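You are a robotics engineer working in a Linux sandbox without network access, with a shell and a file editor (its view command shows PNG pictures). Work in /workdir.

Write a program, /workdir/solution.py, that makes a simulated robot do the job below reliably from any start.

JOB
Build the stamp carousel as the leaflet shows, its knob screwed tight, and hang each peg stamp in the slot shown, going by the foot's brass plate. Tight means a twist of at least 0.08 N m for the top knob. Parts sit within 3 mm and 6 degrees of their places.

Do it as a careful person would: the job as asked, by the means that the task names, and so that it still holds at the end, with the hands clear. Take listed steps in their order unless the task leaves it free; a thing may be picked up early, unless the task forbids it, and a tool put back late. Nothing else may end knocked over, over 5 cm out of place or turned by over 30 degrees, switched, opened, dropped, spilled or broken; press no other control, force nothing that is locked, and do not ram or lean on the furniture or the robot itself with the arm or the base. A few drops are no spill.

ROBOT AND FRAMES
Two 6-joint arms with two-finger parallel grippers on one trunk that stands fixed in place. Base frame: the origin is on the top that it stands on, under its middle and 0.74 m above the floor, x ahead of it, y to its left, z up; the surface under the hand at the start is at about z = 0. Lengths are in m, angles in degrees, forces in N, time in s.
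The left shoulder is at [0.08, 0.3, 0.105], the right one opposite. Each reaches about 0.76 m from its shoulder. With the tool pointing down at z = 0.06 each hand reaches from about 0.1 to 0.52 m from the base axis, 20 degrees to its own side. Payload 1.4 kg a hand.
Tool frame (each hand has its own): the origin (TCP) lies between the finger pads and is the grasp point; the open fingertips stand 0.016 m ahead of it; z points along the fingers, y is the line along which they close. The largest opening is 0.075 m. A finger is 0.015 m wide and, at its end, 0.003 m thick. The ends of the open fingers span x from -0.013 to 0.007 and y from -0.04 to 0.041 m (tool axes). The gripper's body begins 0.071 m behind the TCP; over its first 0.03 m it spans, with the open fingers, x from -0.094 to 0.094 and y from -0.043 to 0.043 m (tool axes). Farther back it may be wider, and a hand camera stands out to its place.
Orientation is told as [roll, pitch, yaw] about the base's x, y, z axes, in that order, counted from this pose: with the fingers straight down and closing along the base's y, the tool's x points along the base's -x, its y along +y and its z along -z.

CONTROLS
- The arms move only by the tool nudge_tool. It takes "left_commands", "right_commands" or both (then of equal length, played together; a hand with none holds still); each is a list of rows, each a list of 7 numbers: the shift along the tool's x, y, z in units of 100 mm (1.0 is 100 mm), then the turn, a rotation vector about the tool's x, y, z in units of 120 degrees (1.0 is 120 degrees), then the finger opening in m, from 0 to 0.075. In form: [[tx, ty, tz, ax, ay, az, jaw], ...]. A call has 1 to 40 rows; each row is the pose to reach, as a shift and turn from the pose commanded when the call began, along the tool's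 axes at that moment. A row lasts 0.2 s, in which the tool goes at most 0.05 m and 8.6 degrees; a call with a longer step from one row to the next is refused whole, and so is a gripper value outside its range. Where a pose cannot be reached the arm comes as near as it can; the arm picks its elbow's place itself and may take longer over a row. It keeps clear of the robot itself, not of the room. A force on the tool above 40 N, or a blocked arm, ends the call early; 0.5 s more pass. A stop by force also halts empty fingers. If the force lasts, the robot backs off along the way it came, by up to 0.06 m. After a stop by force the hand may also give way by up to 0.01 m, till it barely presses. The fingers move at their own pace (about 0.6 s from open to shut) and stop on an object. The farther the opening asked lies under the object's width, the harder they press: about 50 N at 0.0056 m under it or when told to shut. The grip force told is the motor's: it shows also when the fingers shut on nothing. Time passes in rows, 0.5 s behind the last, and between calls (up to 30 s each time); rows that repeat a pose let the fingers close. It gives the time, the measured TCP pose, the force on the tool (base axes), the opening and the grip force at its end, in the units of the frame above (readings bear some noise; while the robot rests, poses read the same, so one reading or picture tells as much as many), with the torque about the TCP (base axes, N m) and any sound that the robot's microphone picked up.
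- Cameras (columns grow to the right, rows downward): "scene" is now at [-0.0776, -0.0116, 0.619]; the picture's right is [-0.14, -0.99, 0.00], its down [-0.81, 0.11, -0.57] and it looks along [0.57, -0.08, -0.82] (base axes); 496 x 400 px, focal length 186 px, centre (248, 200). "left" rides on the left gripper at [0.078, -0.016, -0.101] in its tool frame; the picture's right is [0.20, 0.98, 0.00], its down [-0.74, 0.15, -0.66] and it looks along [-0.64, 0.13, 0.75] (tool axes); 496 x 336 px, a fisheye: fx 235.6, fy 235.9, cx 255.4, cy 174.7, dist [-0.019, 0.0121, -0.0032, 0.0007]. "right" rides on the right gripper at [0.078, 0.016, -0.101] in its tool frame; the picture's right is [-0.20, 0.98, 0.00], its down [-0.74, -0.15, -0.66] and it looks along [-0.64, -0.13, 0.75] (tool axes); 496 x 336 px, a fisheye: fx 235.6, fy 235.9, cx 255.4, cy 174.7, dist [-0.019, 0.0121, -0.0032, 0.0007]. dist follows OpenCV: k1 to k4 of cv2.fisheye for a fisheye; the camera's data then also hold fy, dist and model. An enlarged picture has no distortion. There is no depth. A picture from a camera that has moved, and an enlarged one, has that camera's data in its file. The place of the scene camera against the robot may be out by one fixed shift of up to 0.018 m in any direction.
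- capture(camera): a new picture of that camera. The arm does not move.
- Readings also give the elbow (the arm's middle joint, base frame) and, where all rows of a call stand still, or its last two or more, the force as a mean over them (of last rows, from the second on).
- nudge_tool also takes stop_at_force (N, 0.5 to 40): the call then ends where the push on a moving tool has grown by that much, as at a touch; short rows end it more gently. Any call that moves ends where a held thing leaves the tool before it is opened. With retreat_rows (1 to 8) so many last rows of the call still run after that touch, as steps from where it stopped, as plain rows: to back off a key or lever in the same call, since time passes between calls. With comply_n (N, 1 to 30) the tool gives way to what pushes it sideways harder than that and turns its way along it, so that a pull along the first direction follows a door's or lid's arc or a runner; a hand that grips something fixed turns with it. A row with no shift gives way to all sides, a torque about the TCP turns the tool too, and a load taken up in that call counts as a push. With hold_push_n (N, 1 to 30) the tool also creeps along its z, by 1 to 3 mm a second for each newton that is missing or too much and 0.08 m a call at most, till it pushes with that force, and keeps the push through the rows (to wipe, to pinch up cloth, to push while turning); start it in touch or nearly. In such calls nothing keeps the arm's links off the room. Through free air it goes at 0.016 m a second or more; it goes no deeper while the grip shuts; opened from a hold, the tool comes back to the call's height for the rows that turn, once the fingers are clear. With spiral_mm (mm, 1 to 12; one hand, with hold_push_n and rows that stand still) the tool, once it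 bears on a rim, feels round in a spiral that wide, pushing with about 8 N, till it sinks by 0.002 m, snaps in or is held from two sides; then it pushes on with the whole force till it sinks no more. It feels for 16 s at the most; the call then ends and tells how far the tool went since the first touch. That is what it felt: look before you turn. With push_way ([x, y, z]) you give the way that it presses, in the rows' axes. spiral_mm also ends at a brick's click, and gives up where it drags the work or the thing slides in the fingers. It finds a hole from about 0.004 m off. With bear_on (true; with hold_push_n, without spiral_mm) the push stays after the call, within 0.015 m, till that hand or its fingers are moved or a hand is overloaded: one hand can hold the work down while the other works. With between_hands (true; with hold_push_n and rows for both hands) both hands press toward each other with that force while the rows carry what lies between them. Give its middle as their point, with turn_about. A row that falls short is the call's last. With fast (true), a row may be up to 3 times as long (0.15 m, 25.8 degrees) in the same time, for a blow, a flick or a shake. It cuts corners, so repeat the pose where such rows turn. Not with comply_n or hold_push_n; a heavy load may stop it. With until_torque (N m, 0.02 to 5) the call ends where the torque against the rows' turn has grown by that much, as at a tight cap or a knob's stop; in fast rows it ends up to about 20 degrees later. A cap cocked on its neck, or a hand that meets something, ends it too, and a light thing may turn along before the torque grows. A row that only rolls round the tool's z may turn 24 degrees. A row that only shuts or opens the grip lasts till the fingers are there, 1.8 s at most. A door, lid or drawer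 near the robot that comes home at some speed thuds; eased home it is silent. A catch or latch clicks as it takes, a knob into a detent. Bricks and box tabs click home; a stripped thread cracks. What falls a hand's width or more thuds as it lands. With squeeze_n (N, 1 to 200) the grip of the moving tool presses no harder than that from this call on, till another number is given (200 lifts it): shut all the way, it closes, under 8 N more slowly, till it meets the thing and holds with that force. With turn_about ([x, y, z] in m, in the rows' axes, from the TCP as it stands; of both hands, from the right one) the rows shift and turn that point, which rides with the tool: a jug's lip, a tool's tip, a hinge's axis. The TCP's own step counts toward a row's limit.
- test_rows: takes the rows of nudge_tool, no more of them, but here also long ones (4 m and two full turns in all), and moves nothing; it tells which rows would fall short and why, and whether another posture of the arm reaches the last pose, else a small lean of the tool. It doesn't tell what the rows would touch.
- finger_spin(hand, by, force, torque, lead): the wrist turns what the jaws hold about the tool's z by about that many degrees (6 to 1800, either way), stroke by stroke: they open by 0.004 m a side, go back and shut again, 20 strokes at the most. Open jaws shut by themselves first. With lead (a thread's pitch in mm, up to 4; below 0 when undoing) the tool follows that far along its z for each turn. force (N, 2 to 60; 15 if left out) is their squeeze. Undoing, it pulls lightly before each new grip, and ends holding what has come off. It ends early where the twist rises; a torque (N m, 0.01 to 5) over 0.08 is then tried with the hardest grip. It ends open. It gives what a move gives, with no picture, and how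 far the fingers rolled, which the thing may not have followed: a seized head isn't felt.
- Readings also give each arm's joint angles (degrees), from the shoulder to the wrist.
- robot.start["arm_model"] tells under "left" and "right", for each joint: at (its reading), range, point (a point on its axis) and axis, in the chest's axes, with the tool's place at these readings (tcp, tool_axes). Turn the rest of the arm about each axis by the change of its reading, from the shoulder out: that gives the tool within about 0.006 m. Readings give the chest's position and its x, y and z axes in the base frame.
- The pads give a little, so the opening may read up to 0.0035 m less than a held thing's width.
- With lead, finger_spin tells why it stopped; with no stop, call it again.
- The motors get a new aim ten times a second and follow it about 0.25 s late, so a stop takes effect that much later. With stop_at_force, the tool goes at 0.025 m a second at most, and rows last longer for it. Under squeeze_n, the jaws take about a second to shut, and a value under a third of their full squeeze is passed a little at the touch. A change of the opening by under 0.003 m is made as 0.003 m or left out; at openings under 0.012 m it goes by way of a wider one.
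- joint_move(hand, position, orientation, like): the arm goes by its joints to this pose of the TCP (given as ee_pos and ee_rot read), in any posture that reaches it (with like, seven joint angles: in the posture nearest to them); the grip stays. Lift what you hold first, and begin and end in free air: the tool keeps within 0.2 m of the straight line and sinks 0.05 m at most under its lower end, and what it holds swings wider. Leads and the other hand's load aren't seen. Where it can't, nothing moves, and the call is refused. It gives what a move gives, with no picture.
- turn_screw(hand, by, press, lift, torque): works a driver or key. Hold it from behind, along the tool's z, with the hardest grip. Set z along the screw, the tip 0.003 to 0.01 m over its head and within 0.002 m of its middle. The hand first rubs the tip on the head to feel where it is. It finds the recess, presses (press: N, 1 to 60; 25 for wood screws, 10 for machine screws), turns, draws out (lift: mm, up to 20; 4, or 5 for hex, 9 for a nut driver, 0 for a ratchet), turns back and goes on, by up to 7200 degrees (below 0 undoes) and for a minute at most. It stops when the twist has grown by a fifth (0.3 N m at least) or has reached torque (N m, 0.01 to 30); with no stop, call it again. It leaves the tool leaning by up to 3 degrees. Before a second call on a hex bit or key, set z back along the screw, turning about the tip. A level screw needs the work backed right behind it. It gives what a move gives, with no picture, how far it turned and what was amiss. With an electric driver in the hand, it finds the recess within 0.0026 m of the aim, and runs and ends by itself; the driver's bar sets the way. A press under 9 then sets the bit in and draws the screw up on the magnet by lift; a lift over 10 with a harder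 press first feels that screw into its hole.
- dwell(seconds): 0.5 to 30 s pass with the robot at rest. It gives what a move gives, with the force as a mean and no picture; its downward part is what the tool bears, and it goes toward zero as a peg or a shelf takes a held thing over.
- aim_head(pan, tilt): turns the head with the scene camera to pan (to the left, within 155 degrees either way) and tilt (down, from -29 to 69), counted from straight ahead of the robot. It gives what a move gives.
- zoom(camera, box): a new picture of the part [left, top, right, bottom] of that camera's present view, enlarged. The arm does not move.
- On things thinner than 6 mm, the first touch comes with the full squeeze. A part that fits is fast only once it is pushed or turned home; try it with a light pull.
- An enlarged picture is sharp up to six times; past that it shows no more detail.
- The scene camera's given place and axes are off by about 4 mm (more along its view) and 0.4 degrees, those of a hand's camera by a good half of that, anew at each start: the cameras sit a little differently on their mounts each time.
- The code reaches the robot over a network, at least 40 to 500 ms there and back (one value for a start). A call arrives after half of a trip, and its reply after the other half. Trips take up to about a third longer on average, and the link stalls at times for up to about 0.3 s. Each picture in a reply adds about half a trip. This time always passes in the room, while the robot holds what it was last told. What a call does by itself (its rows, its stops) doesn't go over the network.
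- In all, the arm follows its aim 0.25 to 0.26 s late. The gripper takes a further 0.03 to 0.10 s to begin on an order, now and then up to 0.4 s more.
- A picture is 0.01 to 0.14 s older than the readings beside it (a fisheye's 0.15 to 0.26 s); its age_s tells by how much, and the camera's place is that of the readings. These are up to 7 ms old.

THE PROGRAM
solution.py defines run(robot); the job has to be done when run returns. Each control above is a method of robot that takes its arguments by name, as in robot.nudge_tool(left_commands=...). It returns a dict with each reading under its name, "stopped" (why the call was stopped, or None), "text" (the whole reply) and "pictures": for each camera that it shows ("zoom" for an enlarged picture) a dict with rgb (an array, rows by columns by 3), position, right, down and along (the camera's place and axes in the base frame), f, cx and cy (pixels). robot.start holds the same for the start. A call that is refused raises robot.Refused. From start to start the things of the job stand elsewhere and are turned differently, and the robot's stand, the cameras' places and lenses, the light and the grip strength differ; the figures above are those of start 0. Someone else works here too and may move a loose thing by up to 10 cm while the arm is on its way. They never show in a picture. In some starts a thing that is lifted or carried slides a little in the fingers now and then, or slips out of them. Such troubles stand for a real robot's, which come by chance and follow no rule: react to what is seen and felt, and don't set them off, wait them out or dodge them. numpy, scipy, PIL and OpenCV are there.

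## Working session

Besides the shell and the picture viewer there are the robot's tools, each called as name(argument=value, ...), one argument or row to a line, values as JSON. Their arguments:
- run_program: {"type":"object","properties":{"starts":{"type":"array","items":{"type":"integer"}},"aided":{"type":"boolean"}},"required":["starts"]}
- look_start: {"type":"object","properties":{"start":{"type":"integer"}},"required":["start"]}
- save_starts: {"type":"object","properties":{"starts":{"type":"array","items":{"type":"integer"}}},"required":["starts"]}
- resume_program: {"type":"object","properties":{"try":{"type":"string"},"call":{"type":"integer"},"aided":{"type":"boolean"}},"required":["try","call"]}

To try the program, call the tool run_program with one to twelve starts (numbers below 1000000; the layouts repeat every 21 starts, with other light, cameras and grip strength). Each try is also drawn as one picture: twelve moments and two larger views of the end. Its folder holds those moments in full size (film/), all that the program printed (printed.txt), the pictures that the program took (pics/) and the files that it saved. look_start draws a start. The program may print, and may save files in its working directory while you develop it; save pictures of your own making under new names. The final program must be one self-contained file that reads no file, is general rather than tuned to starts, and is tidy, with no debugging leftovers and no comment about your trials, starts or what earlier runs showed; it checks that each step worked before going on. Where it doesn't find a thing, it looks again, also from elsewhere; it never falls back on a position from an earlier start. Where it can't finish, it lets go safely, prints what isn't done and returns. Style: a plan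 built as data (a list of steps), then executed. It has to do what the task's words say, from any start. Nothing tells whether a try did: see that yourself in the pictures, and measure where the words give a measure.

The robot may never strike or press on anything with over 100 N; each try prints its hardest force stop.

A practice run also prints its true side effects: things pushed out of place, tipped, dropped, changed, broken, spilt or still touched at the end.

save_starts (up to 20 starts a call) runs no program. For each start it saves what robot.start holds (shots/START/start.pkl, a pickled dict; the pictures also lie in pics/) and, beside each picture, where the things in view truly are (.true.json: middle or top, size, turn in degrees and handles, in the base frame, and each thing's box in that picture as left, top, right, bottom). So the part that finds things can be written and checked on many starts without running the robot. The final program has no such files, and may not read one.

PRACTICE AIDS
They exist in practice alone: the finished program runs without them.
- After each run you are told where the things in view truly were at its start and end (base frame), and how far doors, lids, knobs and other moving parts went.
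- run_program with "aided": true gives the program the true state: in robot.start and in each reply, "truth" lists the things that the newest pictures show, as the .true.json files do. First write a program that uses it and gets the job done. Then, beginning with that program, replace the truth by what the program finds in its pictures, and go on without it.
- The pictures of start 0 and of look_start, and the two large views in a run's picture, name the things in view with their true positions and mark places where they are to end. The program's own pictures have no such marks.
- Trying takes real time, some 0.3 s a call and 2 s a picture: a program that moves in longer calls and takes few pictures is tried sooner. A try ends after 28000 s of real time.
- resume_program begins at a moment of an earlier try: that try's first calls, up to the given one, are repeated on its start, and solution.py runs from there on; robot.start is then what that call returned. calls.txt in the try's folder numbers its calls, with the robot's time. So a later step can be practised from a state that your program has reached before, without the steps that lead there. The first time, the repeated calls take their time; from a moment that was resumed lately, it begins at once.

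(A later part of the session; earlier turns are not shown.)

```bash
cd /workdir && cat src/f_arm.py src/g_world.py
```

```text
# ---------------------------------------------------------------- the arms

DOWN = np.diag([-1.0, 1.0, -1.0])
WRIST_TO_TOOL = np.array([[0, 0, 1.0], [0, 1, 0], [-1, 0, 0]])
JOINT_LOW, JOINT_HIGH = vec(-148, -88, 2, -88, 2, -118) * DEG, vec(173, 118, 175, 88, 178, 118) * DEG
UPPER_ARM, FOREARM, WRIST, TOOL = 0.264, vec(0.245, 0, 0.06), 0.074, vec(0.1664, 0, -0.044)
BACKLASH = 0.08 * DEG
PLAY = vec(0.55 * MM, 0.55 * MM, 0.55 * MM, 0.16 * DEG, 0.16 * DEG, 0.16 * DEG)
OPEN = 0.075


def tool_axes(yaw, tilt):
    """Fingers pointing down, leaning by `tilt` toward `yaw`, and closing level."""
    return rot_z(yaw) @ rot_y(-tilt) @ DOWN


def joint_margin(q):
    return -np.pi if q is None else float(min((q - JOINT_LOW).min(), (JOINT_HIGH - q).min()))


def carried(parent, rest, x=None, at=None):
    """Pose and slopes of a thing that sits at `rest` on a parent (pose, slopes), off by the unknowns x[at]."""
    pose = parent[0] @ (rest if at is None else rest.nudged(x[at]))
    slopes = parent[1].copy()
    slopes[:3] -= skew(pose.p - parent[0].p) @ slopes[3:]
    if at is not None:
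        slopes[:3, at.start:at.start + 3] += parent[0].R
        slopes[3:, at.start + 3:at.stop] += parent[0].R
    return pose, slopes


class Arm:
    """An arm's kinematics, its last readings, and how its true pose differs from them."""

    def __init__(self, name, belief, start):
        self.name, self.belief = name, belief
        self.side = 1 if name == 'left' else -1
        self.shoulder = vec(0.06, 0.3 * self.side, 0.105)
        belief.reset(name, [5 * MM, 5 * MM, 3 * MM] + list(vec(0.6, 0.8, 0.8, 1.8, 1.5, 3.0) * DEG))
        belief.reset(name + ' play', PLAY)
        belief.reset(name + ' eye', [2.2 * MM] * 3 + [0.25 * DEG] * 3)
        self.lag, self.base_angle = 0.0, 0.0
        self.read(start)
        self.command, self.droop, self.jaw, self.way_back = self.reading, np.zeros(6), OPEN, []
        self.mount = self.reading.inverse() @ View(start['pictures'][name]).stated
        self.shapes = dict(palm=palm_shape(self.side), finger={s: finger_shape(s) for s in (1, -1)}, rim={s: rim_shape(s) for s in (1, -1)})

    def chain(self, q):
        """The tool's pose, and a point and the axis of each joint."""
        s = -self.side
        R = rot_z(s * q[0])
        points, axes = [self.shoulder, self.shoulder + 0.02 * R[:, 0]], [s * UP] + [R[:, 1]] * 3
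        for angle, link in ((q[1], UPPER_ARM * UP), (q[2] - np.pi / 2, FOREARM), (q[3], vec(WRIST, 0, 0))):
            R = R @ rot_y(angle)
            points.append(points[-1] + R @ link)
        axes.append(-s * R[:, 2])
        R = R @ rot_z(-s * (q[4] - np.pi / 2))
        axes.append(s * R[:, 0])
        R = R @ rot_x(s * q[5])
        return Pose(points[-1] + R @ TOOL, R @ WRIST_TO_TOOL), np.array(points + points[-1:]), np.array(axes)

    def solve(self, pose):
        """The joint angles of a tool pose, or None where it is too far."""
        s = -self.side
        M = pose.R @ WRIST_TO_TOOL.T
        wrist = pose.p - M @ TOOL - self.shoulder
        heading = azimuth(wrist)
        M = rot_z(-heading) @ M
        pitch = np.arctan2(-M[2, 0], M[0, 0])
        r, z = np.hypot(wrist[0], wrist[1]) - 0.02 - WRIST * np.cos(pitch), wrist[2] + WRIST * np.sin(pitch)
        a, b, d = UPPER_ARM, norm(FOREARM), np.hypot(r, z)
        if not 0.03 < d < a + b - 0.002:
            return None
        lean = np.arctan2(r, z) - np.arccos((a * a + d * d - b * b) / (2 * a * d))
        elbow = np.pi - np.arccos((a * a + b * b - d * d) / (2 * a * b)) + np.arctan2(FOREARM[2], FOREARM[0])
        return vec(s * heading, lean, elbow, pitch - lean - elbow + np.pi / 2,
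                   np.pi / 2 - s * np.arcsin(np.clip(M[1, 0], -1, 1)), s * np.arctan2(-M[1, 2], M[1, 1]))

    def read(self, reply):
        R = Rotation.from_euler('xyz', reply[self.name + '_ee_rot'], degrees=True).as_matrix() @ DOWN
        self.reading = Pose(reply[self.name + '_ee_pos'], R)
        self.joints = self.solve(self.reading)
        if self.joints is None:
            self.joints = np.delete(reply[self.name + '_joint angles'], 2) * DEG
        self.opening = reply[self.name + '_grip_width']
        self.pass_through(self.joints)

    def pass_through(self, q):
        """Follows the base joint's backlash."""
        if abs(q[0] - self.base_angle) > BACKLASH:
            self.lag = float(np.clip(self.lag - (q[0] - self.base_angle), -BACKLASH, BACKLASH))
            self.base_angle = q[0]

    def errors(self, x):
        own = x[self.belief.at[self.name]]
        return own[:3], own[3:] + vec(self.lag, 0, 0, 0, 0, 0), x[self.belief.at[self.name + ' play']]

    def tool(self, x):
        """The tool's true pose and its slopes."""
        shift, offsets, play = self.errors(x)
        pose, points, axes = self.chain(self.joints + offsets)
        slopes, first = np.zeros((6, len(x))), self.belief.at[self.name].start
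        slopes[:3, first:first + 3] = np.eye(3)
        slopes[:, first + 3:first + 9] = np.c_[np.cross(axes, pose.p - points), axes].T
        slopes[:, self.belief.at[self.name + ' play']] = np.eye(6)
        return pose.shifted(shift).nudged(play), slopes

    @property
    def pose(self):
        return self.tool(self.belief.x)[0]

    @property
    def aim(self):
        """The reading at which the arm should come to rest under its present command."""
        return self.command.nudged(self.droop)

    def joints_for(self, pose):
        """The joint readings at which the tool truly has this pose, or None."""
        shift, offsets, play = self.errors(self.belief.x)
        q = self.solve(pose.nudged(-play).shifted(-shift))
        return None if q is None else q - offsets

    def pose_at(self, q):
        shift, offsets, play = self.errors(self.belief.x)
        return self.chain(q + offsets)[0].shifted(shift).nudged(play)

    def bodies(self, tool, own_camera):
        """The hand as a camera sees it."""
        bodies = {f'{self.name} palm': (self.shapes['palm'][:1 if own_camera else None], *tool)}
        for s in (1, -1):
            finger = carried(tool, Pose([0, s * self.opening / 2, 0]))
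            bodies[f'{self.name} finger {s}'] = (self.shapes['finger'][s], *finger)
            if own_camera:
                bodies[f'rim {s}'] = (self.shapes['rim'][s], *finger)
        return bodies
# ---------------------------------------------------------------- what the robot believes

SCENE_DOUBT = [10 * MM] * 3 + [0.4 * DEG] * 3


class Part:
    """A part rests on its parent: the table (None), another part, or the arm that holds it."""

    def __init__(self, name):
        self.name, self.shape = name, shape_of(name)
        self.kind = 'lstamp' if name in LARGE else 'sstamp' if name in SMALL else name.rstrip('12')
        self.parent, self.rest = None, None
        self.keyed = name in ('foot', 'lwheel', 'swheel')

    @property
    def known(self):
        return self.rest is not None and (not isinstance(self.parent, Part) or self.parent.known)

    @property
    def loose(self):
        return self.known and self.parent is None

    @property
    def held(self):
        return self.known and isinstance(self.parent, Arm)

    @property
    def mounted(self):
        return self.rest is not None and isinstance(self.parent, Part)

    @property
    def slack(self):
        """How far a touch may move the part on its parent."""
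        if self.parent is None:
            return table_doubt(self, self.rest, 2 * MM, 2 * DEG)
        if self.held:
            return [3 * MM, 0.3 * MM, 3 * MM, 2 * DEG, 7 * DEG, 2 * DEG]
        return [1 * MM, 1 * MM, 0.5 * MM, 1 * DEG, 1 * DEG, 2 * DEG * self.keyed]


class Sighting:
    """A picture, made ready for fitting."""

    def __init__(self, camera, view, white):
        self.camera, self.view = camera, view
        self.image = cv2.GaussianBlur((view.rgb / white).astype(np.float32), (0, 0), 0.6)


def table_colour(view):
    """The table's colour in a picture: the lighter of the untinted pixels where the table should be."""
    grid = np.stack(np.meshgrid(np.arange(0.12, 0.52, 0.004), np.arange(-0.3, 0.3, 0.004), [0.0]), -1).reshape(-1, 3)
    X = view.stated.inverse()(grid)
    uv = view.project(X)
    colours = sample(view.rgb.astype(np.float32), uv[view.shows(uv) & (X[:, 2] > 0)])
    tint = colours / colours.mean(1, keepdims=True).clip(1)
    colours = colours[np.linalg.norm(tint - np.median(tint, 0), axis=1) < 0.1]
    light = colours.mean(1)
    return np.median(colours[(light >= np.percentile(light, 45)) & (light <= np.percentile(light, 90))], 0)


class World:
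    """The robot's controls and cameras, and one joint estimate of cameras, arms and parts."""

    def __init__(self, robot):
        self.robot, self.belief = robot, Belief()
        self.belief.reset('scene', SCENE_DOUBT)
        self.arms = {name: Arm(name, self.belief, robot.start) for name in ('left', 'right')}
        self.parts = {name: Part(name) for name in PART_NAMES}
        for name in PART_NAMES:
            self.belief.reset(name, np.zeros(6))
        self.foot = self.parts['foot']
        self.white, self.full_view, self.fence = {}, {}, fence_around([(0.5, 0.3), (0.5, -0.3)])

    def call(self, control, **arguments):
        reply = getattr(self.robot, control)(**arguments)
        if 'left_ee_pos' in reply:
            for arm in self.arms.values():
                arm.read(reply)
        return reply

    # -- poses

    def frames(self, x):
        """Pose and slopes of the table (None), both tools and every known part."""
        frames = {None: (Pose(), np.zeros((6, len(x))))}
        frames.update({arm: arm.tool(x) for arm in self.arms.values()})
        for part in self.parts.values():
            if part.known:
                frames[part] = carried(frames[part.parent], part.rest, x, self.belief.at[part.name])
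        return frames

    def pose(self, thing):
        return self.frames(self.belief.x)[thing][0]

    def local(self, part):
        """A part's pose on its parent."""
        return part.rest.nudged(self.belief.x[self.belief.at[part.name]])

    def put(self, part, parent, rest, sigma):
        part.parent, part.rest = parent, rest
        self.belief.reset(part.name, sigma)

    def forget(self, part):
        part.parent, part.rest = None, None

    def unknown(self):
        return [part for part in self.parts.values() if part.rest is None]

    def doubt_between(self, a, b):
        """Standard deviation of part a's place against part b's, in the worst direction."""
        frames = self.frames(self.belief.x)
        A = frames[a][1][:3] - carried(frames[b], frames[b][0].inverse() @ frames[a][0])[1][:3]
        return float(np.sqrt(np.linalg.eigvalsh(A @ self.belief.P @ A.T).max()))

    def camera(self, name, view, x):
        if name == 'scene':
            return carried((Pose(), np.zeros((6, len(x)))), view.stated, x, self.belief.at['scene'])
        arm = self.arms[name]
        return carried(arm.tool(x), Pose(arm.mount.p, arm.reading.R.T @ view.stated.R), x, self.belief.at[name + ' eye'])

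    def bodies(self, camera, x):
        frames = self.frames(x)
        bodies = {part.name: (part.shape, *frames[part]) for part in self.parts.values() if part.known}
        for arm in self.arms.values():
            bodies.update(arm.bodies(frames[arm], own_camera=arm.name == camera))
        return bodies

    # -- pictures

    def sighting(self, camera, view):
        if camera not in self.white:
            self.white[camera] = table_colour(view)
        return Sighting(camera, view, self.white[camera])

    def capture(self, camera):
        self.full_view[camera] = View(self.call('capture', camera=camera)['pictures'][camera])
        return self.sighting(camera, self.full_view[camera])

    def zoom(self, camera, point, width):
        """An enlarged picture that shows about this width around a point."""
        view = self.full_view[camera]
        if camera == 'scene':
            place = self.camera(camera, view, self.belief.x)[0]
        else:
            arm = self.arms[camera]
            place = arm.pose @ arm.mount.nudged(self.belief.x[self.belief.at[camera + ' eye']])
        X = place.inverse()(point)
        half = np.clip(width * view.f[0] / norm(X), 83, 300) / 2 * vec(1, view.height / view.width if camera == 'scene' else 1)
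        centre = np.clip(view.project(X), half, vec(view.width, view.height) - half)
        reply = self.call('zoom', camera=camera, box=[float(v) for v in np.r_[centre - half, centre + half]])
        return self.sighting(camera, View(reply['pictures']['zoom']))

    def panorama(self):
        """The whole work area in six enlarged pictures of the scene camera, joined."""
        view = self.full_view['scene']
        size = vec(view.width, view.height) * view.f[0] / 1080
        corner = view.project(view.stated.inverse()(vec(0.29, 0, 0))) - size * [1.5, 1]
        tiles = [[self.call('zoom', camera='scene', box=[float(v) for v in np.r_[corner + size * [i, j], corner + size * [i + 1, j + 1]]])
                  ['pictures']['zoom'] for i in range(3)] for j in range(2)]
        joined = np.vstack([np.hstack([tile['rgb'] for tile in row]) for row in tiles])
        return self.sighting('scene', View(dict(tiles[0][0], rgb=joined)))

    def fit(self, sighting, names, P=None, aligned=False):
        return fit_picture(self.belief.x, self.belief.P if P is None else P, sighting.view, sighting.image,
                           lambda x: self.camera(sighting.camera, sighting.view, x), lambda x: self.bodies(sighting.camera, x),
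                           names, aligned)

    def measure(self, sighting, names=None, aligned=False):
        """Learns from a picture. Returns {name: True or False} for the bodies that it confirms or refutes."""
        names = names or [part.name for part in self.parts.values() if part.known]
        x, P, tallies = self.fit(sighting, names, aligned=aligned)
        poor = [name for name, tally in tallies.items() if tally.share < 0.6]
        if poor:
            good, nudged = [name for name in tallies if name not in poor], {}
            for name in poor:
                if name in self.parts and tallies[name].count > 10:
                    slack = {name: self.parts[name].slack}
                    tally = self.fit(sighting, good + [name], self.belief.loosened({**nudged, **slack}), aligned)[2].get(name, Tally())
                    if tally.share > max(0.7, tallies[name].share + 0.15) and tally.found > 10:
                        good, nudged, tallies[name] = good + [name], {**nudged, **slack}, tally
            x, P, _ = self.fit(sighting, [name for name in tallies if tallies[name].share > 0.5], self.belief.loosened(nudged), aligned)
        self.belief.x, self.belief.P = x, P
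        self.tallies = tallies
        return {name: bool(tally.share > 0.5) for name, tally in tallies.items()
                if tally.share > 0.5 and tally.found > 5 or tally.share < 0.35 and tally.against > max(6, 0.45 * tally.count)}
```

```bash
cd /workdir && cat src/h_find.py src/i_space.py src/j_grips.py
```

```text
# ---------------------------------------------------------------- finding parts

WORK_AREA = ((0.07, 0.57), (-0.41, 0.41))


def probes(part):
    """Points within the part's main pieces, by material, the most telling material first."""
    groups = {}
    for piece in part.shape:
        if piece.kind != 'mark' and piece.material != 'steel' and piece.radius > 0.012:
            reach = np.abs(piece.points[:, :2]).max()
            rings = ((0.35, 0), (0.6, 0), (0.92, 0)) if reach > 0.03 else ((0.8, -0.7), (0.8, 0.7))
            groups[piece.material] = np.vstack([circle(out * reach, piece.centre[2] + up * piece.half_height, 10) for out, up in rings])
    return sorted(groups.items(), key=lambda item: (item[0] in ('white', 'grey'), item[0] == ('hub' if part.keyed else 'wood')))


def restings(part):
    """The ways in which a part can rest on the table over the origin."""
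    return [Pose()]


def table_doubt(part, pose, shift, turn):
    return [shift, shift, 0, 0, 0, turn if part.keyed or pose.axis[2] < 0.9 else 0]


class Finder:
    """Looks in one picture for parts whose place is not known."""

    def __init__(self, world, sighting):
        self.world, self.sighting, self.maps = world, sighting, {}
        self.grid = np.stack(np.meshgrid(*(np.arange(low, high, 3 * MM) for low, high in WORK_AREA), [0.0]), -1).reshape(-1, 3)
        self.update()

    def update(self):
        """Notes which pixels are explained by what is known."""
        world, view = self.world, self.sighting.view
        self.camera = world.camera(self.sighting.camera, view, world.belief.x)[0]
        bodies = {name: body[:2] for name, body in world.bodies(self.sighting.camera, world.belief.x).items()}
        self.taken = np.zeros((view.height, view.width), np.uint8)
        for outline in outlines(view, self.camera, bodies):
            self.taken |= outline.mask(view, 1)

    def suits(self, material, points):
        """How well the colours at each set of points suit the material, leaving out those that are hidden."""
        if material not in self.maps:
            self.maps[material] = likeness(self.sighting.image, material).astype(np.float32)
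        X = self.camera.inverse()(points)
        uv = self.sighting.view.project(X)
        clear = (sample(self.taken, uv) == 0) & self.sighting.view.shows(uv) & (X[..., 2] > 0)
        return (sample(self.maps[material], uv) * clear).sum(-1) / np.maximum(clear.sum(-1), 0.5 * clear.shape[-1])

    def candidates(self, part, rests, count):
        """The poses at which the picture's colours suit the part best."""
        groups, found = probes(part), []
        for rest in rests:
            places, score = self.grid, 1.0
            for material, points in groups:
                score = score * self.suits(material, places[:, None] + rest(points))
                places, score = places[score > 0.08], score[score > 0.08]
            material, points = groups[0]
            middle = rest(points).mean(0)
            around = circle(np.linalg.norm(rest(points) - middle, axis=1).max() + 0.02, 0, 12)
            score = score * (1 - self.suits(material, places[:, None] + middle + around))
            found += [(score[i], rest.shifted(places[i])) for i in np.argsort(-score)[:300]]
        best = []
        for score, pose in sorted(found, key=lambda item: -item[0]):
            middle = groups[0][1].mean(0)
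            if len(best) < count and all(norm(pose(middle) - other(middle)) > 0.02 for other in best):
                best.append(pose)
        return best

    def turned_right(self, part, pose):
        """The foot with its plate, or a wheel with its slots, where the picture has them."""
        angles = np.arange(0, 360, 2) * DEG
        if part.name == 'foot':
            material, sign, points = 'brass', 1, np.array([[x, y, DIM['foot']['h']] for x in (33, 43) for y in (-15, -8, 0, 8, 15)]) * MM
        else:
            slots, first, radius = SLOTS[part.name]
            material, sign = 'wood', -1
            points = np.array([(radius + more) * level(first + k * 2 * np.pi / slots) + 2 * MM * UP for k in range(slots) for more in (0, 0.005, 0.01)])
        shifts = [vec(x, y, 0) * MM for x in (-4, -2, 0, 2, 4) for y in (-4, -2, 0, 2, 4)]
        turned_points = np.array([points @ rot_z(a).T for a in angles])
        score = sign * self.suits(material, pose.p + np.array(shifts)[:, None, None] + turned_points)
        return Pose(pose.p, rot_z(angles[cv2.blur(score.max(0)[None].astype(np.float32), (3, 1)).argmax()]))

    def tried(self, part, pose):
        """How well the part suits the picture near this pose, and the pose at which it suits best."""
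        world, at = self.world, self.world.belief.at[part.name]
        world.put(part, None, pose, table_doubt(part, pose, 3 * MM, 4 * DEG))
        alone = np.zeros_like(world.belief.P)
        alone[at, at] = world.belief.P[at, at]
        x, _, tallies = world.fit(self.sighting, [part.name], alone)
        tally = tallies.get(part.name, Tally())
        pose, part.rest = pose.nudged(x[at]), None
        colour = min(self.suits(material, pose(points)) for material, points in probes(part))
        return tally.share * min(1, tally.count / 12) * min(1, colour / 0.35), pose

    def find(self, parts):
        """Places those of these parts in the world that the picture shows."""
        self.scores = {}
        for part in sorted(parts, key=lambda part: part.name not in LARGE):
            poses = self.candidates(part, restings(part), 2 if part.keyed else 5)
            results = [self.tried(part, self.turned_right(part, pose) if part.keyed else pose) for pose in poses]
            score, pose = max(results, key=lambda result: result[0], default=(0, None))
            self.scores[part.name] = [r[0] for r in results if norm(r[1].p - pose.p) > 0.003] + [score]
            if score > 0.68:
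                self.world.put(part, None, pose, table_doubt(part, pose, 0.1, 20 * DEG))
                self.world.measure(self.sighting, [part.name], aligned=True)
                self.update()
# ---------------------------------------------------------------- room to move

def finger_points():
    z, back, thick = np.array(FINGER_SECTIONS[::-1], float).T
    points = []
    for depth in (16, 12, 8, 3, -3, -10, -18, -27, -36, -45, -54, -62):
        rear = np.interp(depth, z, back)
        for x in np.linspace(rear, 7, int(np.clip((7 - rear) / 5, 3, 9))):
            points += [[x, 0, depth, 0], [x, np.interp(depth, z, thick), depth, 0]]
    return np.array(points) * MM


def palm_balls(side):
    balls = [[x, y, -68, 6] for x in np.linspace(-88, 1, 10) for y in np.linspace(-37, 37, 8)]
    balls += [[x, y, -82, 13] for x in np.linspace(-81, -6, 5) for y in (-30, 0, 30)]
    balls += [[-44, 0, z, 32] for z in (-110, -140, -170)] + [[-84, 0, -102, 19]]
    balls += [[-16 + 88 * t, -16 * side * t, -123 + 7 * t, 8] for t in np.linspace(0, 1, 9)] + [[88, -18 * side, -112, 20]]
    return np.array(balls) * MM


def cylinders_of(part):
    """Upright cylinders around the part's pieces: height of the middle, radius, half height."""
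    rows = []
    for piece in part.shape:
        if piece.kind != 'mark':
            top = piece.points[:, 2].max()
            bottom = piece.points[:, 2].min() - piece.thickness
            rows.append([(top + bottom) / 2, np.hypot(*piece.points[:, :2].T).max(), (top - bottom) / 2])
    return np.array(rows)


def skin_points(part):
    """Points on the part's surface, as balls of no size."""
    rings = [circle(radius, middle + up * half, int(12 + radius / 0.002)) for middle, radius, half in cylinders_of(part) for up in (-1, 0, 1)]
    return np.pad(np.vstack(rings), ((0, 0), (0, 1)))


FLIGHT_FLOOR, SPINDLE_TOP = 62 * MM, DIM['foot']['z3'] * MM
FINGER_POINTS = finger_points()
PALM_BALLS = {side: palm_balls(side) for side in (1, -1)}
# The robot's mast and the columns of its arms: middle, axis, radius, half height.
FIXTURES = [[0, 0, 0.35, 0, 0, 1, 0.065, 0.35], [0.06, 0.3, 0.07, 0, 0, 1, 0.048, 0.075], [0.06, -0.3, 0.07, 0, 0, 1, 0.048, 0.075]]


def hand_balls(arm, opening, load=None):
    """Balls (x, y, z, radius) in the tool's frame for a hand and its load (part, pose in the hand)."""
    finger = FINGER_POINTS + [0, opening / 2, 0, 0]
    balls = [finger, finger * [1, -1, 1, 1], PALM_BALLS[arm.side]]
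    if load:
        skin = skin_points(load[0])
        skin[:, :3] = load[1](skin[:, :3])
        balls.append(skin)
    return np.vstack(balls)


class Space:
    """The things that a hand has to keep clear of."""

    def __init__(self, world, without=()):
        frames, rows, self.owners = world.frames(world.belief.x), list(FIXTURES), [None] * (1 + len(FIXTURES))
        for part in world.parts.values():
            if part.known and part not in without and not part.held:
                pose = frames[part][0]
                rows += [[*pose(middle * UP), *pose.axis, radius, half] for middle, radius, half in cylinders_of(part)]
                self.owners += [part] * len(cylinders_of(part))
        self.rows, self.fence = np.array(rows), world.fence
        self.floor = FLIGHT_FLOOR if world.foot.known else SPINDLE_TOP + 0.025

    def gaps(self, pose, balls):
        """The distance of the balls from the table and from each other thing, up to 3 cm."""
        points, radii = pose(balls[:, :3]), balls[:, 3:]
        size = np.hypot(self.rows[:, 6], self.rows[:, 7])[:, None] + 0.03
        near = np.all((self.rows[:, :3] + size > (points - radii).min(0)) & (self.rows[:, :3] - size < (points + radii).max(0)), 1)
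        middle, axis, (radius, half) = self.rows[near, :3], self.rows[near, 3:6], self.rows[near, 6:].T
        along = points @ axis.T - np.sum(middle * axis, 1)
        square_distance = np.sum(points ** 2, 1)[:, None] - 2 * points @ middle.T + np.sum(middle ** 2, 1)
        side, end = np.sqrt(np.maximum(square_distance - along ** 2, 0)) - radius, np.abs(along) - half
        distance = np.minimum(np.maximum(side, end), 0) + np.hypot(np.maximum(side, 0), np.maximum(end, 0))
        gaps = np.full(len(self.rows), 0.03)
        gaps[near] = (distance - radii).min(0)
        return np.minimum(np.r_[(points[:, 2:] - radii).min(), gaps], 0.03)

    def outreach(self, pose, balls):
        """How far low parts of the hand stand out of the area where the parts were laid out."""
        points = pose(balls[:, :3])
        beyond = (points[:, :2] @ self.fence[:, :2].T + self.fence[:, 2]).max(1) + balls[:, 3]
        return float((beyond - 0.3 * (points[:, 2] - balls[:, 3])).max())


def fence_around(points):
    """The sides (normal, offset) of the smallest box along the base's axes that holds these places."""
    low, high = np.min(points, 0), np.max(points, 0)
    return np.array([[1, 0, -high[0]], [0, 1, -high[1]], [-1, 0, 0.0], [0, -1, low[1]]])


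def line(a, b, step=0.012):
    """Poses from a to b, without a."""
    twist = a.twist_to(b)
    count = int(np.ceil(max(norm(twist[:3]) / step, norm(twist[3:]) / (5 * DEG), 1)))
    return [a.nudged(twist * (k + 1) / count) for k in range(count)]


def swing(arm, a, b):
    """Tool poses on the way between two sets of joint angles, without the first."""
    count = int(np.ceil(max(np.abs(b - a).max() / (4 * DEG), norm(arm.pose_at(a).p - arm.pose_at(b).p) / 0.012, 1)))
    return [arm.pose_at(a + (b - a) * (k + 1) / count) for k in range(count)]


def raised(arm, pose, height):
    """Joint angles for this pose lifted to a height, with the fingers leaning out as far as that takes."""
    top = Pose([pose.p[0], pose.p[1], max(height, pose.p[2])], pose.R)
    across = np.cross(unit((pose.p - arm.shoulder) * [1, 1, 0]), UP)
    for lean in np.arange(0, 61, 4) * DEG:
        q = arm.joints_for(Pose(top.p, rot(across * lean) @ top.R))
        if joint_margin(q) > (3 * DEG if top.p[2] > pose.p[2] else 0):
            return q
    return None


def route(space, arm, start, goal, balls):
    """The lowest way from one pose to another that keeps well clear of everything, or None."""
    first, last = arm.joints_for(start), arm.joints_for(goal)
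    if first is None or joint_margin(last) < 0:
        return None
    ends = [(pose.p, space.gaps(pose, balls)) for pose in (start, goal)]
    best, best_slack = None, -0.008
    lowest = min(max(pose.p[2], pose.p[2] + space.floor - (pose(balls[:, :3])[:, 2] - balls[:, 3]).min()) for pose in (start, goal))
    for height in np.arange(lowest, max(0.3, lowest, start.p[2], goal.p[2]) + 0.01, 0.015):
        corners = [first, raised(arm, start, height), raised(arm, goal, height), last]
        if any(q is None for q in corners):
            continue
        legs = [swing(arm, a, b) for a, b in zip(corners, corners[1:]) if norm(a - b) > 1e-4]
        slack = 0.0
        for pose in (pose for leg in legs for pose in leg):
            wanted = np.min([gaps - 0.002 + 0.1 * norm(pose.p - p) for p, gaps in ends], 0).clip(None, 0.016)
            gaps = space.gaps(pose, balls)
            slack = min(slack, (gaps - wanted).min() if np.all(gaps > wanted.clip(None, 0.004)) else -1)
            if slack < best_slack:
                break
        if slack == 0:
            return legs
        if slack > best_slack:
            best, best_slack = legs, slack
    return best
# ---------------------------------------------------------------- choosing how to hold a part

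FINGER_END, HOVER = vec(2, 0, 16) * MM, 40 * MM
SPINS = np.arange(36) * 10 * DEG
# For each kind of part: its width where it is held, and how far above its underside the fingers end.
HOLD = dict(collar=(26, 1.0), sleeve=(20.6, 23), lwheel=(23.6, 6), swheel=(23.6, 6), knob=(26.2, 9), lstamp=(19.8, 35.5), sstamp=(17.2, 30))


class Grip:
    """One arm's way to hold a part; `on_part` is the tool's pose in the part's frame."""

    def __init__(self, arm, part, on_part):
        self.arm, self.part, self.on_part = arm, part, on_part
        self.height, self.tilt = on_part(FINGER_END)[2], angle_between(on_part.axis, -UP)
        self.width = HOLD[part.kind][0] * MM
        self.wide, self.ajar = self.width + 0.015, self.width + 0.009

    def tool(self, pose, spin):
        """The tool's pose for the part at `pose`, turned by `spin` about the part's axis."""
        return pose @ Pose(R=rot_z(spin)) @ self.on_part


def grip_from_above(arm, part, tilt):
    height = HOLD[part.kind][1] * MM + max(5 * MM * np.sin(tilt), -9 * MM * np.sin(tilt))
    return Grip(arm, part, Pose(height * UP, tool_axes(0, tilt)) @ Pose(-FINGER_END))


def unease(arm, checks):
    """The cost of a move [(space, tool pose, balls)]: nearness to things, to joint limits and to the work area's edge."""
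    margin, strain, reach, gaps = np.pi, 0.0, 0.0, {}
    for _, pose, _ in checks:
        q = arm.joints_for(pose)
        margin = min(margin, joint_margin(q))
        if margin < 2.5 * DEG or (pose(PALM_BALLS[arm.side][:, :3])[:, 2] - PALM_BALLS[arm.side][:, 3]).min() < 10 * MM:
            return np.inf
        stretch = max(0, norm((pose.p - arm.shoulder)[:2]) - 0.42)
        strain = max(strain, ((q[4] - np.pi / 2) / (50 * DEG)) ** 2 + (q[5] / (100 * DEG)) ** 2 + (stretch / 0.04) ** 2)
    for space, pose, balls in checks:
        gaps[space] = np.minimum(gaps.get(space, 1.0), space.gaps(pose, balls)[1:])
        if gaps[space].min() < 0.8 * MM:
            return np.inf
        reach = max(reach, space.outreach(pose, balls))
    crowding = sum(np.sum((np.maximum(0, 12 - gap / MM) / 3.5) ** 2) for gap in gaps.values())
    return crowding + (max(0, 12 - margin / DEG) / 4) ** 2 + (max(0, reach / MM - 15) / 10) ** 2 + 0.5 * strain


class Pick:
    """A way to take a part: the grip, its spin about the part, and a sideways shift before the lift."""

    def __init__(self, cost, grip, spin, way_out):
        self.cost, self.grip, self.arm, self.spin, self.way_out = cost, grip, grip.arm, spin, way_out


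def way_out(world, part, space):
    """A sideways shift after which the part can be lifted straight up."""
    pose, skin = world.pose(part), skin_points(part)
    away = unit((pose.p - world.pose(world.foot).p) * [1, 1, 0])
    shifts = [0 * UP] + [length * rot_z(angle * DEG) @ away for length in (0.008, 0.016, 0.028) for angle in (0, 40, -40)]
    room = [min(space.gaps(pose.shifted(shift + up * UP), skin)[1:].min() for up in (0.003, 0.02, HOVER, 0.06)) for shift in shifts]
    return shifts[int(np.argmax(np.minimum(room, 0.005)))]


def choose_pick(world, part, seat, arms):
    """The easiest way to take the part from the table so that it can go to its seat, or None."""
    space, pose, best = Space(world, [part]), world.pose(part), None
    out = way_out(world, part, space)
    for arm in arms:
        for tilt in seat.tilts:
            grip = grip_from_above(arm, part, tilt * DEG)
            spread, shut = hand_balls(arm, grip.wide), hand_balls(arm, grip.width)
            picks = np.array([unease(arm, [(space, tool.shifted(up * UP), spread) for up in (0, 0.012, 0.025, HOVER)]
                                     + [(space, tool.shifted(out + up * UP), shut) for up in ((0.003, HOVER) if out.any() else ())])
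                              for tool in (grip.tool(pose, spin) for spin in SPINS)])
            if picks.min() + seat.price(grip) > (best.cost if best else 1e3):
                continue
            places = np.array([seat.cost(grip, spin) for spin in SPINS])
            steps = np.arange(36) - np.arange(36)[:, None]
            costs = np.where(steps % (9 if part.keyed else 1) == 0, picks[:, None] + places + seat.price(grip), np.inf)
            if costs.min() < (best.cost if best else 1e3):
                best = Pick(costs.min(), grip, SPINS[costs.min(1).argmin()], out)
    return best


def choose_turn(seat, grip):
    """The easiest turn of a held part on its seat, or None."""
    turns = SPINS[::9 if grip.part.keyed else 1]
    costs = [seat.cost(grip, turn) for turn in turns]
    return turns[np.argmin(costs)] if min(costs) < np.inf else None


class SpindleSeat:
    """A place on the spindle, at a height above the table."""
    tilts = (28, 34, 22, 38, 16)

    def __init__(self, world, part, height):
        self.parent, self.height, self.home = world.foot, height, Pose(height * UP)
        self.space, self.foot = Space(world, [part]), world.pose(world.foot)

    def lowest(self, grip):
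        """How far down the hand can take the part before the spindle's top meets the gripper."""
        return max(self.height + 1 * MM, SPINDLE_TOP + 7 * MM - grip.height - 78 * MM / np.cos(grip.tilt))

    def blockers(self):
        return []

    def price(self, grip):
        return ((self.lowest(grip) - self.height) / 0.025) ** 2 + ((grip.tilt / DEG - 26) / 12) ** 2

    def cost(self, grip, spin):
        balls, heights = hand_balls(grip.arm, grip.ajar), (SPINDLE_TOP + 0.016, self.lowest(grip))
        return unease(grip.arm, [(self.space, grip.tool(self.foot.shifted(height * UP), spin), balls) for height in heights])


class SlotSeat:
    """A wheel's slot. Its frame is that of a stamp hanging there, with x pointing out of the slot."""
    tilts = (22, 30, 14, 6, 36, -4, -14)

    def __init__(self, world, part, wheel, number):
        slots, first, radius = SLOTS[wheel]
        size, angle = DIM[part.kind], first + number * 2 * np.pi / slots
        self.parent = world.parts[wheel]
        self.home = Pose(radius * level(angle) + (DIM[wheel]['t'] - size['z3']) * MM * UP, rot_z(angle))
        self.rim = DIM[wheel]['R'] * MM - radius
        self.entry = self.rim + (size['R'] + 4) * MM
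        self.wheel, self.skin, self.space = world.pose(self.parent), skin_points(part), Space(world, [part])
        self.axes = self.wheel.R @ self.home.R

    def at(self, out, up):
        return self.home @ Pose([out, 0, up])

    def blockers(self):
        """The loose parts that stand in the stamp's way into the slot."""
        gaps = np.min([self.space.gaps(self.wheel @ self.at(self.entry * share, 5 * MM), self.skin) for share in (0, 0.5, 1)], 0)
        return [owner for owner, gap in zip(self.space.owners, gaps) if gap < 4 * MM and owner and owner.loose and owner.name != 'foot']

    def price(self, grip):
        return ((grip.tilt / DEG - 22) / 14) ** 2

    def cost(self, grip, spin):
        shut, ajar = hand_balls(grip.arm, grip.width), hand_balls(grip.arm, grip.ajar)
        way = [(0, 0, ajar), (0, 0.015, ajar), (0, HOVER, ajar), (self.entry / 2, 0.005, shut), (self.entry, 0.005, shut), (self.entry, HOVER, shut)]
        view_across = grip.tool(Pose(), spin).R[0, 1] ** 2
        return 3 * view_across + unease(grip.arm, [(self.space, grip.tool(self.wheel @ self.at(out, up), spin), balls) for out, up, balls in way])


class TableSeat:
    """A free place on the table."""
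    tilts = (22, 30, 14, 6, 36, -4)

    def __init__(self, space, place):
        self.parent, self.space, self.home = None, space, Pose(place)

    def price(self, grip):
        return ((grip.tilt / DEG - 22) / 14) ** 2

    def cost(self, grip, spin):
        balls = hand_balls(grip.arm, grip.wide)
        return unease(grip.arm, [(self.space, grip.tool(self.home.shifted(up * UP), spin), balls) for up in (0, 0.02, HOVER)])


def spare_seats(world, part, count=6):
    """Roomy places on the table away from the carousel, the best first."""
    space, here, foot = Space(world, [part]), world.pose(part).p[:2], world.pose(world.foot).p[:2]
    places = np.stack(np.meshgrid(np.arange(0.17, 0.48, 0.01), np.arange(-0.26, 0.27, 0.01)), -1).reshape(-1, 2)
    room = (np.linalg.norm(places[:, None] - space.rows[:, :2], axis=2) - space.rows[:, 6]).min(1)
    room = np.minimum(room, np.linalg.norm(places - foot, axis=1) - 0.11) - cylinders_of(part)[:, 1].max()
    score = np.where(room > 0.015, np.minimum(room, 0.05) - 0.08 * np.linalg.norm(places - here, axis=1), -np.inf)
    for _ in range(count):
        if score.max() > -np.inf:
            best = places[score.argmax()]
            score[np.linalg.norm(places - best, axis=1) < 0.04] = -np.inf
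            yield TableSeat(space, [*best, 0])
```

```bash
cd /workdir && cat src/k_moves.py src/l_look.py src/m_work.py
```

```text
# ---------------------------------------------------------------- moving

SETTLED = np.repeat([1.5 * MM, 0.6 * DEG], 3)


class Trouble(Exception):
    """Something is not as the step expects it."""


def row(command, aim, jaw):
    twist = command.twist_to(aim)
    return [float(v) for v in (*(twist[:3] @ command.R / 0.1), *(twist[3:] @ command.R / (120 * DEG)), jaw)]


def parking(arm):
    return Pose([0.22, 0.36 * arm.side, 0.25], tool_axes(10 * DEG * arm.side, 35 * DEG))


class Mover:
    """Moves the arms by their true poses."""

    def __init__(self, world):
        self.world, self.arms = world, list(world.arms.values())

    def load(self, arm):
        return next((part for part in self.world.parts.values() if part.held and part.parent is arm), None)

    def play(self, arm, aims, **options):
        """Plays aims, poses as the robot should come to read them, as rows. Returns why it was stopped, if it was."""
        before, commands = arm.reading, [aim.nudged(-arm.droop) for aim in aims]
        rows = [row(arm.command, command, arm.jaw) for command in commands]
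        stopped = self.world.call('nudge_tool', **{arm.name + '_commands': rows}, **options)['stopped']
        arm.command = arm.reading.nudged(-arm.droop) if stopped else commands[-1]
        gone = before.twist_to(arm.reading)
        self.world.belief.fade(arm.name + ' play', 0.95 * np.exp(-norm(gone[:3]) / 0.1 - norm(gone[3:]) / (30 * DEG)), PLAY)
        part = self.load(arm)
        if part and stopped:
            self.world.call('dwell', seconds=1.0)
        if part and arm.opening < (HOLD[part.kind][0] - 6) * MM:
            self.world.forget(part)
            arm.way_back = [arm.pose.shifted(HOVER * UP)]
            raise Trouble(f'{part.name} has slipped out of the fingers')
        return stopped

    def aims_along(self, arm, legs, pace):
        """Aims that take the tool along legs (lists of true poses), pausing after each. `pace` is a row's length."""
        aims, q, lag = [arm.aim], arm.joints, arm.lag
        for leg in legs:
            joints = [arm.joints_for(pose) for pose in leg]
            if min(joint_margin(angles) for angles in joints) < -0.5 * DEG:
                raise Trouble('a pose is out of reach')
            if abs(joints[-1][0] - q[0]) > 0.04 * DEG:
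                lag = -np.sign(joints[-1][0] - q[0]) * BACKLASH
            poses = aims[-1:] + [arm.chain(angles + vec(arm.lag - lag, 0, 0, 0, 0, 0))[0] for angles in joints]
            steps = [a.twist_to(b) for a, b in zip(poses, poses[1:])]
            total = np.r_[0, np.cumsum([max(norm(step[:3]) / pace, norm(step[3:]) / (7.5 * DEG), 1e-6) for step in steps])]
            for at in np.linspace(0, total[-1], int(np.ceil(total[-1])) + 1)[1:]:
                k = min(np.searchsorted(total, at), len(steps)) - 1
                aims.append(poses[k].nudged(steps[k] * (at - total[k]) / (total[k + 1] - total[k])))
            aims.append(aims[-1])
            q = joints[-1]
        return aims[1:] + aims[-1:]

    def follow(self, arm, legs, pace=0.03, free=False):
        """Takes the tool along legs and learns how far it rests from its command; in `free` air a large miss counts in full."""
        aims = self.aims_along(arm, legs, pace)
        for first in range(0, len(aims), 40):
            stopped = self.play(arm, aims[first:first + 40])
            if stopped:
                raise Trouble(stopped)
        miss = arm.aim.twist_to(arm.reading)
        arm.droop += 0.45 * miss.clip(-SETTLED, SETTLED) + free * (miss - miss.clip(-1.5 * SETTLED, 1.5 * SETTLED))

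    def glide(self, arm, *goals, pace=0.012):
        """Straight moves from goal to goal. Returns how far the tool stays behind the last."""
        stops = [arm.pose, *goals]
        way = unit(stops[-1].p - stops[-2].p)
        self.follow(arm, [line(a, b) for a, b in zip(stops, stops[1:])], pace)
        return way @ (goals[-1].p - arm.pose.p)

    def settle(self, arm, goal, within, axes=np.eye(3)):
        """Corrects the tool till it is within these distances of the goal along these axes."""
        for _ in range(3):
            miss = arm.pose.twist_to(goal)
            if np.all(np.abs(miss[:3] @ axes) < within) and norm(miss[3:]) < 1.2 * DEG:
                break
            self.glide(arm, goal, pace=0.006)

    def set_jaw(self, arm, opening, **options):
        arm.jaw = opening
        self.play(arm, [arm.aim] * 3, **options)

    def travel(self, arm, goal, opening=None):
        """Goes to a pose by a way that is clear of all things."""
        part = self.load(arm)
        balls = hand_balls(arm, max(arm.opening, opening or 0), part and (part, self.world.local(part)))
        legs = route(Space(self.world), arm, arm.pose, goal, balls)
        if legs is None:
            raise Trouble('there is no clear way')
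        arm.jaw, arm.way_back = opening or arm.jaw, []
        if legs:
            self.follow(arm, legs, free=True)

    def back_out(self, arm):
        """Leaves a tight place by the way that was noted for it."""
        way, arm.way_back = arm.way_back, []
        if way:
            self.glide(arm, *way, pace=0.008)

    def park(self, arm):
        if norm(arm.pose.p - parking(arm).p) > 0.02:
            self.travel(arm, parking(arm))
# ---------------------------------------------------------------- looking

# Places from which the left hand's camera overlooks the table: x, y, z, yaw, tilt. The right hand's are mirrored.
LOOKOUTS = ((0.24, 0.22, 0.19, -45, 18), (0.39, 0.18, 0.19, -80, 29), (0.36, 0.09, 0.21, 10, 26), (0.23, 0.02, 0.19, -10, 22), (0.21, 0.12, 0.14, -85, 18))


class Looker(Mover):
    """Keeps track of where the parts are."""

    def __init__(self, world):
        super().__init__(world)
        self.steady = set()

    def review(self, sighting):
        """Learns from a picture and seeks the loose parts that have left their places. Returns those."""
        world = self.world
        seen = world.measure(sighting)
        built = [seen.get(part.name) for part in world.parts.values() if part.mounted or part is world.foot]
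        seen['foot'] = any(built) or False not in built
        gone = {part: world.pose(part).p for part in world.parts.values() if part.loose and seen.get(part.name) is False and part not in self.steady}
        for part in gone:
            world.forget(part)
        if gone:
            Finder(world, sighting).find(world.unknown())
        return [part for part, place in gone.items() if not part.known or norm(world.pose(part).p - place) > 4 * MM]

    def look(self, arm):
        """A look round before the hand goes in among the parts."""
        moved = self.review(self.world.capture(arm.name))
        if moved:
            raise Trouble(' and '.join(part.name for part in moved) + ' not found in its place')

    def peer(self, arm, part, point, width=0.085):
        """A close look at a point. Tells whether the part is where it is thought to be: True, False, or None for unclear."""
        return self.world.measure(self.world.zoom(arm.name, point, width)).get(part.name)

    def lookouts(self, arm):
        """Takes the hand from lookout to lookout, and gives its camera's picture at each."""
        for x, y, z, yaw, tilt in LOOKOUTS:
            pose = Pose([x, y * arm.side, z], tool_axes(yaw * arm.side * DEG, tilt * DEG))
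            if Space(self.world).gaps(pose, hand_balls(arm, OPEN)).min() > 15 * MM and joint_margin(arm.joints_for(pose)) > DEG:
                self.travel(arm, pose, OPEN)
                yield self.world.capture(arm.name)

    def seek(self, sighting):
        if self.world.unknown():
            Finder(self.world, sighting).find(self.world.unknown())

    def get_ready(self):
        """Finds the parts, and learns where the cameras and hands truly are."""
        world = self.world
        world.call('aim_head', pan=0, tilt=55)
        for arm in self.arms:
            self.glide(arm, Pose(arm.pose.p + 0.08 * UP, tool_axes(0, 30 * DEG)), parking(arm), pace=0.03)
        world.capture('scene')
        self.seek(world.panorama())
        for part in world.parts.values():
            if part.known:
                world.put(part, None, world.pose(part), table_doubt(part, part.rest, 2.5 * MM, 1.5 * DEG))
        world.belief.reset('scene', SCENE_DOUBT, world.belief.x[world.belief.at['scene']])
        for arm in self.arms:
            for sighting in self.lookouts(arm):
                world.measure(sighting, ['rim 1', 'rim -1'])
                world.measure(sighting)
                self.seek(sighting)
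            self.park(arm)
        self.survey()
        world.fence = fence_around([world.pose(part).p[:2] for part in world.parts.values() if part.known])

    def survey(self):
        """Looks over the table from the head, and from the hands as long as a part is missing."""
        for arm in self.arms:
            self.park(arm)
        sighting = self.world.panorama()
        self.review(sighting)
        self.seek(sighting)
        for arm in self.arms:
            if self.world.unknown() and not self.load(arm):
                for sighting in self.lookouts(arm):
                    self.world.measure(sighting)
                    self.seek(sighting)
                    if not self.world.unknown():
                        break
                self.park(arm)

    def square_hole(self, arm, wheel):
        """Looks which way the wheel's square hole is turned; eight slots leave that open by 45 degrees."""
        world, top = self.world, DIM[wheel.name]['h'] * MM
        sighting = world.zoom(arm.name, world.pose(wheel)(top * UP), 0.05)
        world.measure(sighting)
        camera = world.camera(arm.name, sighting.view, world.belief.x)[0]
        ring = np.array([circle(radius * MM, top, 64) for radius in (4.7, 5.0, 5.3)])
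        light = sample(sighting.image, sighting.view.project((camera.inverse() @ world.pose(wheel))(ring))).mean((0, 2))
        if light @ np.cos(4 * np.arange(64) * 2 * np.pi / 64) < 0:
            wheel.rest = wheel.rest @ Pose(R=rot_z(np.pi / 4))
# ---------------------------------------------------------------- handling the parts

SQUEEZE = 25
SLOT_LIFT = 6.5 * MM


class Worker(Looker):
    """Takes and fits the parts."""

    def hover(self, part, grip, spin, height):
        """Brings the open hand over a part and looks at it."""
        for other in self.arms:
            if other is not grip.arm:
                self.park(other)
        self.travel(grip.arm, grip.tool(self.world.pose(part), spin).shifted(height * UP), grip.wide)
        self.look(grip.arm)

    def grasp(self, part, grip, spin):
        """Closes the fingers on a part where it rests."""
        world, arm, height = self.world, grip.arm, max(HOVER, FLIGHT_FLOOR - grip.height)

        def goal(up):
            return grip.tool(world.pose(part), spin).shifted(up * UP)

        self.hover(part, grip, spin, height)
        arm.way_back = [goal(height)]
        self.glide(arm, goal(height - 0.006), goal(0.016))
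        if not self.peer(arm, part, world.pose(part)(grip.height * 0.7 * UP), 0.075):
            world.forget(part)
            raise Trouble(f'{part.name} is not under the hand')
        self.glide(arm, goal(0), pace=0.008)
        self.settle(arm, goal(0), 1.2 * MM)
        self.set_jaw(arm, 0.0, squeeze_n=SQUEEZE)
        if abs(arm.opening - grip.width + 1 * MM) > 3 * MM:
            self.set_jaw(arm, grip.wide)
            world.forget(part)
            raise Trouble(f'{part.name} is not in the fingers')
        rest = arm.pose.inverse() @ world.pose(part)
        rest.p[1] -= rest(grip.height * UP)[1]
        world.put(part, arm, rest, [1.2 * MM, 0.5 * MM, 1.2 * MM, 1 * DEG, 2 * DEG, 1 * DEG])

    def take(self, part, pick):
        """Takes a part off the table."""
        arm = pick.arm
        self.grasp(part, pick.grip, pick.spin)
        lifts = [0.003 * UP, pick.way_out + 0.003 * UP] * int(pick.way_out.any()) + [pick.way_out + HOVER * UP]
        self.glide(arm, *[arm.pose.shifted(lift) for lift in lifts])

    def check_hold(self, arm, part, point):
        """Measures how the part sits in the fingers, and with it what lies round the point."""
        world = self.world
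        for loosening in (1, 5):
            world.belief.loosen(part.name, loosening * vec(0.8 * MM, 0.1 * MM, 0.8 * MM, 0.3 * DEG, 2 * DEG, 0.3 * DEG))
            if part.keyed or loosening > 1:
                world.measure(world.capture(arm.name))
            if self.peer(arm, part, point):
                return
        raise Trouble(f'{part.name} is not seen in the fingers')

    def goal(self, part, parent, place, turn):
        """The tool's pose that brings the held part to a place on the parent."""
        return self.world.pose(parent) @ place @ Pose(R=rot_z(turn)) @ self.world.local(part).inverse()

    def let_go(self, part, grip, seat, rest, sigma, rise=HOVER):
        """Opens the fingers, leaving the part at `rest` on its seat, and lifts the hand."""
        arm = grip.arm
        self.set_jaw(arm, grip.ajar)
        self.world.put(part, seat.parent, rest, sigma)
        arm.way_back = [arm.pose.shifted(rise * UP)]
        self.back_out(arm)

    def put_down(self, part, seat, grip, turn):
        """Stands a part on the table."""
        world, arm = self.world, grip.arm

        def goal(up):
            return self.goal(part, None, seat.home.shifted(up * UP), turn)

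        self.travel(arm, goal(FLIGHT_FLOOR))
        self.look(arm)
        self.check_hold(arm, part, world.pose(part)(grip.height * 0.5 * UP))
        arm.way_back = [goal(FLIGHT_FLOOR)]
        self.glide(arm, goal(0.01))
        self.glide(arm, goal(-0.0015), pace=0.004)
        rest = Pose(world.pose(part).p * [1, 1, 0], rot_z(azimuth(world.pose(part).R[:, 0])))
        self.let_go(part, grip, seat, rest, table_doubt(part, rest, 2 * MM, 2 * DEG), max(HOVER, FLIGHT_FLOOR - grip.height))
        self.look(arm)

    def thread(self, part, seat, grip, turn):
        """Slides a collar, sleeve or wheel down the spindle."""
        world, arm, foot = self.world, grip.arm, self.world.foot

        def goal(height):
            return self.goal(part, foot, Pose(height * UP), turn)

        def check(height):
            self.check_hold(arm, part, world.pose(foot)((height + 0.004) * UP))

        self.travel(arm, goal(SPINDLE_TOP + 0.016))
        self.look(arm)
        check(SPINDLE_TOP)
        self.glide(arm, goal(SPINDLE_TOP + 0.005))
        stages = np.maximum(SPINDLE_TOP + vec(5, -7, -22) * MM, seat.lowest(grip))
        for start, end in zip(stages, stages[1:]):
            for _ in range(4):
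                world.belief.loosen('foot', table_doubt(foot, Pose(), 0.2 * MM, 0.2 * DEG))
                check(start)
                arm.way_back = [goal(SPINDLE_TOP + 0.016)]
                self.settle(arm, goal(start), vec(0.6, 0.6, 2) * MM)
                if self.glide(arm, goal(end), pace=0.004) < 3 * MM:
                    break
                self.glide(arm, goal(start))
            else:
                raise Trouble(f'{part.name} does not go onto the spindle')
        if self.glide(arm, goal(seat.lowest(grip)), pace=0.008) > 4 * MM and seat.lowest(grip) < end - 4 * MM:
            raise Trouble(f'{part.name} sticks on the spindle')
        world.belief.loosen('foot', table_doubt(foot, Pose(), 0.7 * MM, 0.5 * DEG))
        sigma = [0.5 * MM, 0.5 * MM, 1 * MM, 0.5 * DEG, 0.5 * DEG, 3 * DEG * part.keyed]
        self.let_go(part, grip, seat, seat.home, sigma, max(0.02, SPINDLE_TOP + 0.03 - arm.pose.p[2]))
        world.measure(world.capture(arm.name))
        if self.peer(arm, part, world.pose(part)(part.shape[0].centre)) is False or abs(world.local(part).p[2] - seat.height) > 3 * MM:
            raise Trouble(f'{part.name} is not seen on its seat')

    def hang(self, part, seat, grip, turn):
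        """Slides a stamp into its slot and lets it down on its head."""
        world, arm = self.world, grip.arm

        def goal(out, up=SLOT_LIFT):
            return self.goal(part, seat.parent, seat.at(out, up), turn)

        mouth = seat.rim + 3 * MM
        self.travel(arm, goal(seat.entry, HOVER))
        self.look(arm)
        self.check_slot(arm, part, seat)
        arm.way_back = [goal(seat.entry, HOVER)]
        self.glide(arm, goal(seat.entry, HOVER - 0.006), goal(seat.entry), goal(mouth))
        for _ in range(4):
            arm.way_back = [goal(seat.entry), goal(seat.entry, HOVER)]
            self.check_slot(arm, part, seat)
            self.settle(arm, goal(mouth), vec(2, 0.55, 2.5) * MM, seat.axes)
            if self.glide(arm, goal(seat.rim - 8 * MM), pace=0.004) < 3 * MM:
                return self.lodge(part, seat, grip, turn)
            self.glide(arm, goal(mouth))
        raise Trouble(f'{part.name} does not go into its slot')

    def check_slot(self, arm, part, seat):
        self.world.belief.loosen(seat.parent.name, [0.1 * MM, 0.1 * MM, 0, 0.2 * DEG, 0.2 * DEG, 0.3 * DEG])
        self.check_hold(arm, part, self.world.pose(part)(0.025 * UP))

    def lodge(self, part, seat, grip, turn):
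        """Takes a stamp from within its slot to the slot's end, and leaves it hanging there."""
        world, arm = self.world, grip.arm

        def goal(up):
            return self.goal(part, seat.parent, seat.at(-0.2 * MM, up), turn)

        self.glide(arm, goal(4.5 * MM), pace=0.004)
        self.check_slot(arm, part, seat)
        self.settle(arm, goal(3 * MM), vec(0.8, 0.9, 2.5) * MM, seat.axes)
        self.glide(arm, goal(0.3 * MM), pace=0.003)
        world.belief.loosen('foot', table_doubt(world.foot, Pose(), 0.3 * MM, 0.3 * DEG))
        world.belief.loosen(seat.parent.name, [0.2 * MM, 0.2 * MM, 0, 0.8 * DEG, 0.8 * DEG, 1 * DEG])
        self.let_go(part, grip, seat, seat.home, [1.2 * MM, 1.2 * MM, 0.3 * MM, 1.5 * DEG, 1.5 * DEG, 0])
        if not self.peer(arm, part, world.pose(part)(0.035 * UP)):
            raise Trouble(f'{part.name} is not seen in its slot')
```

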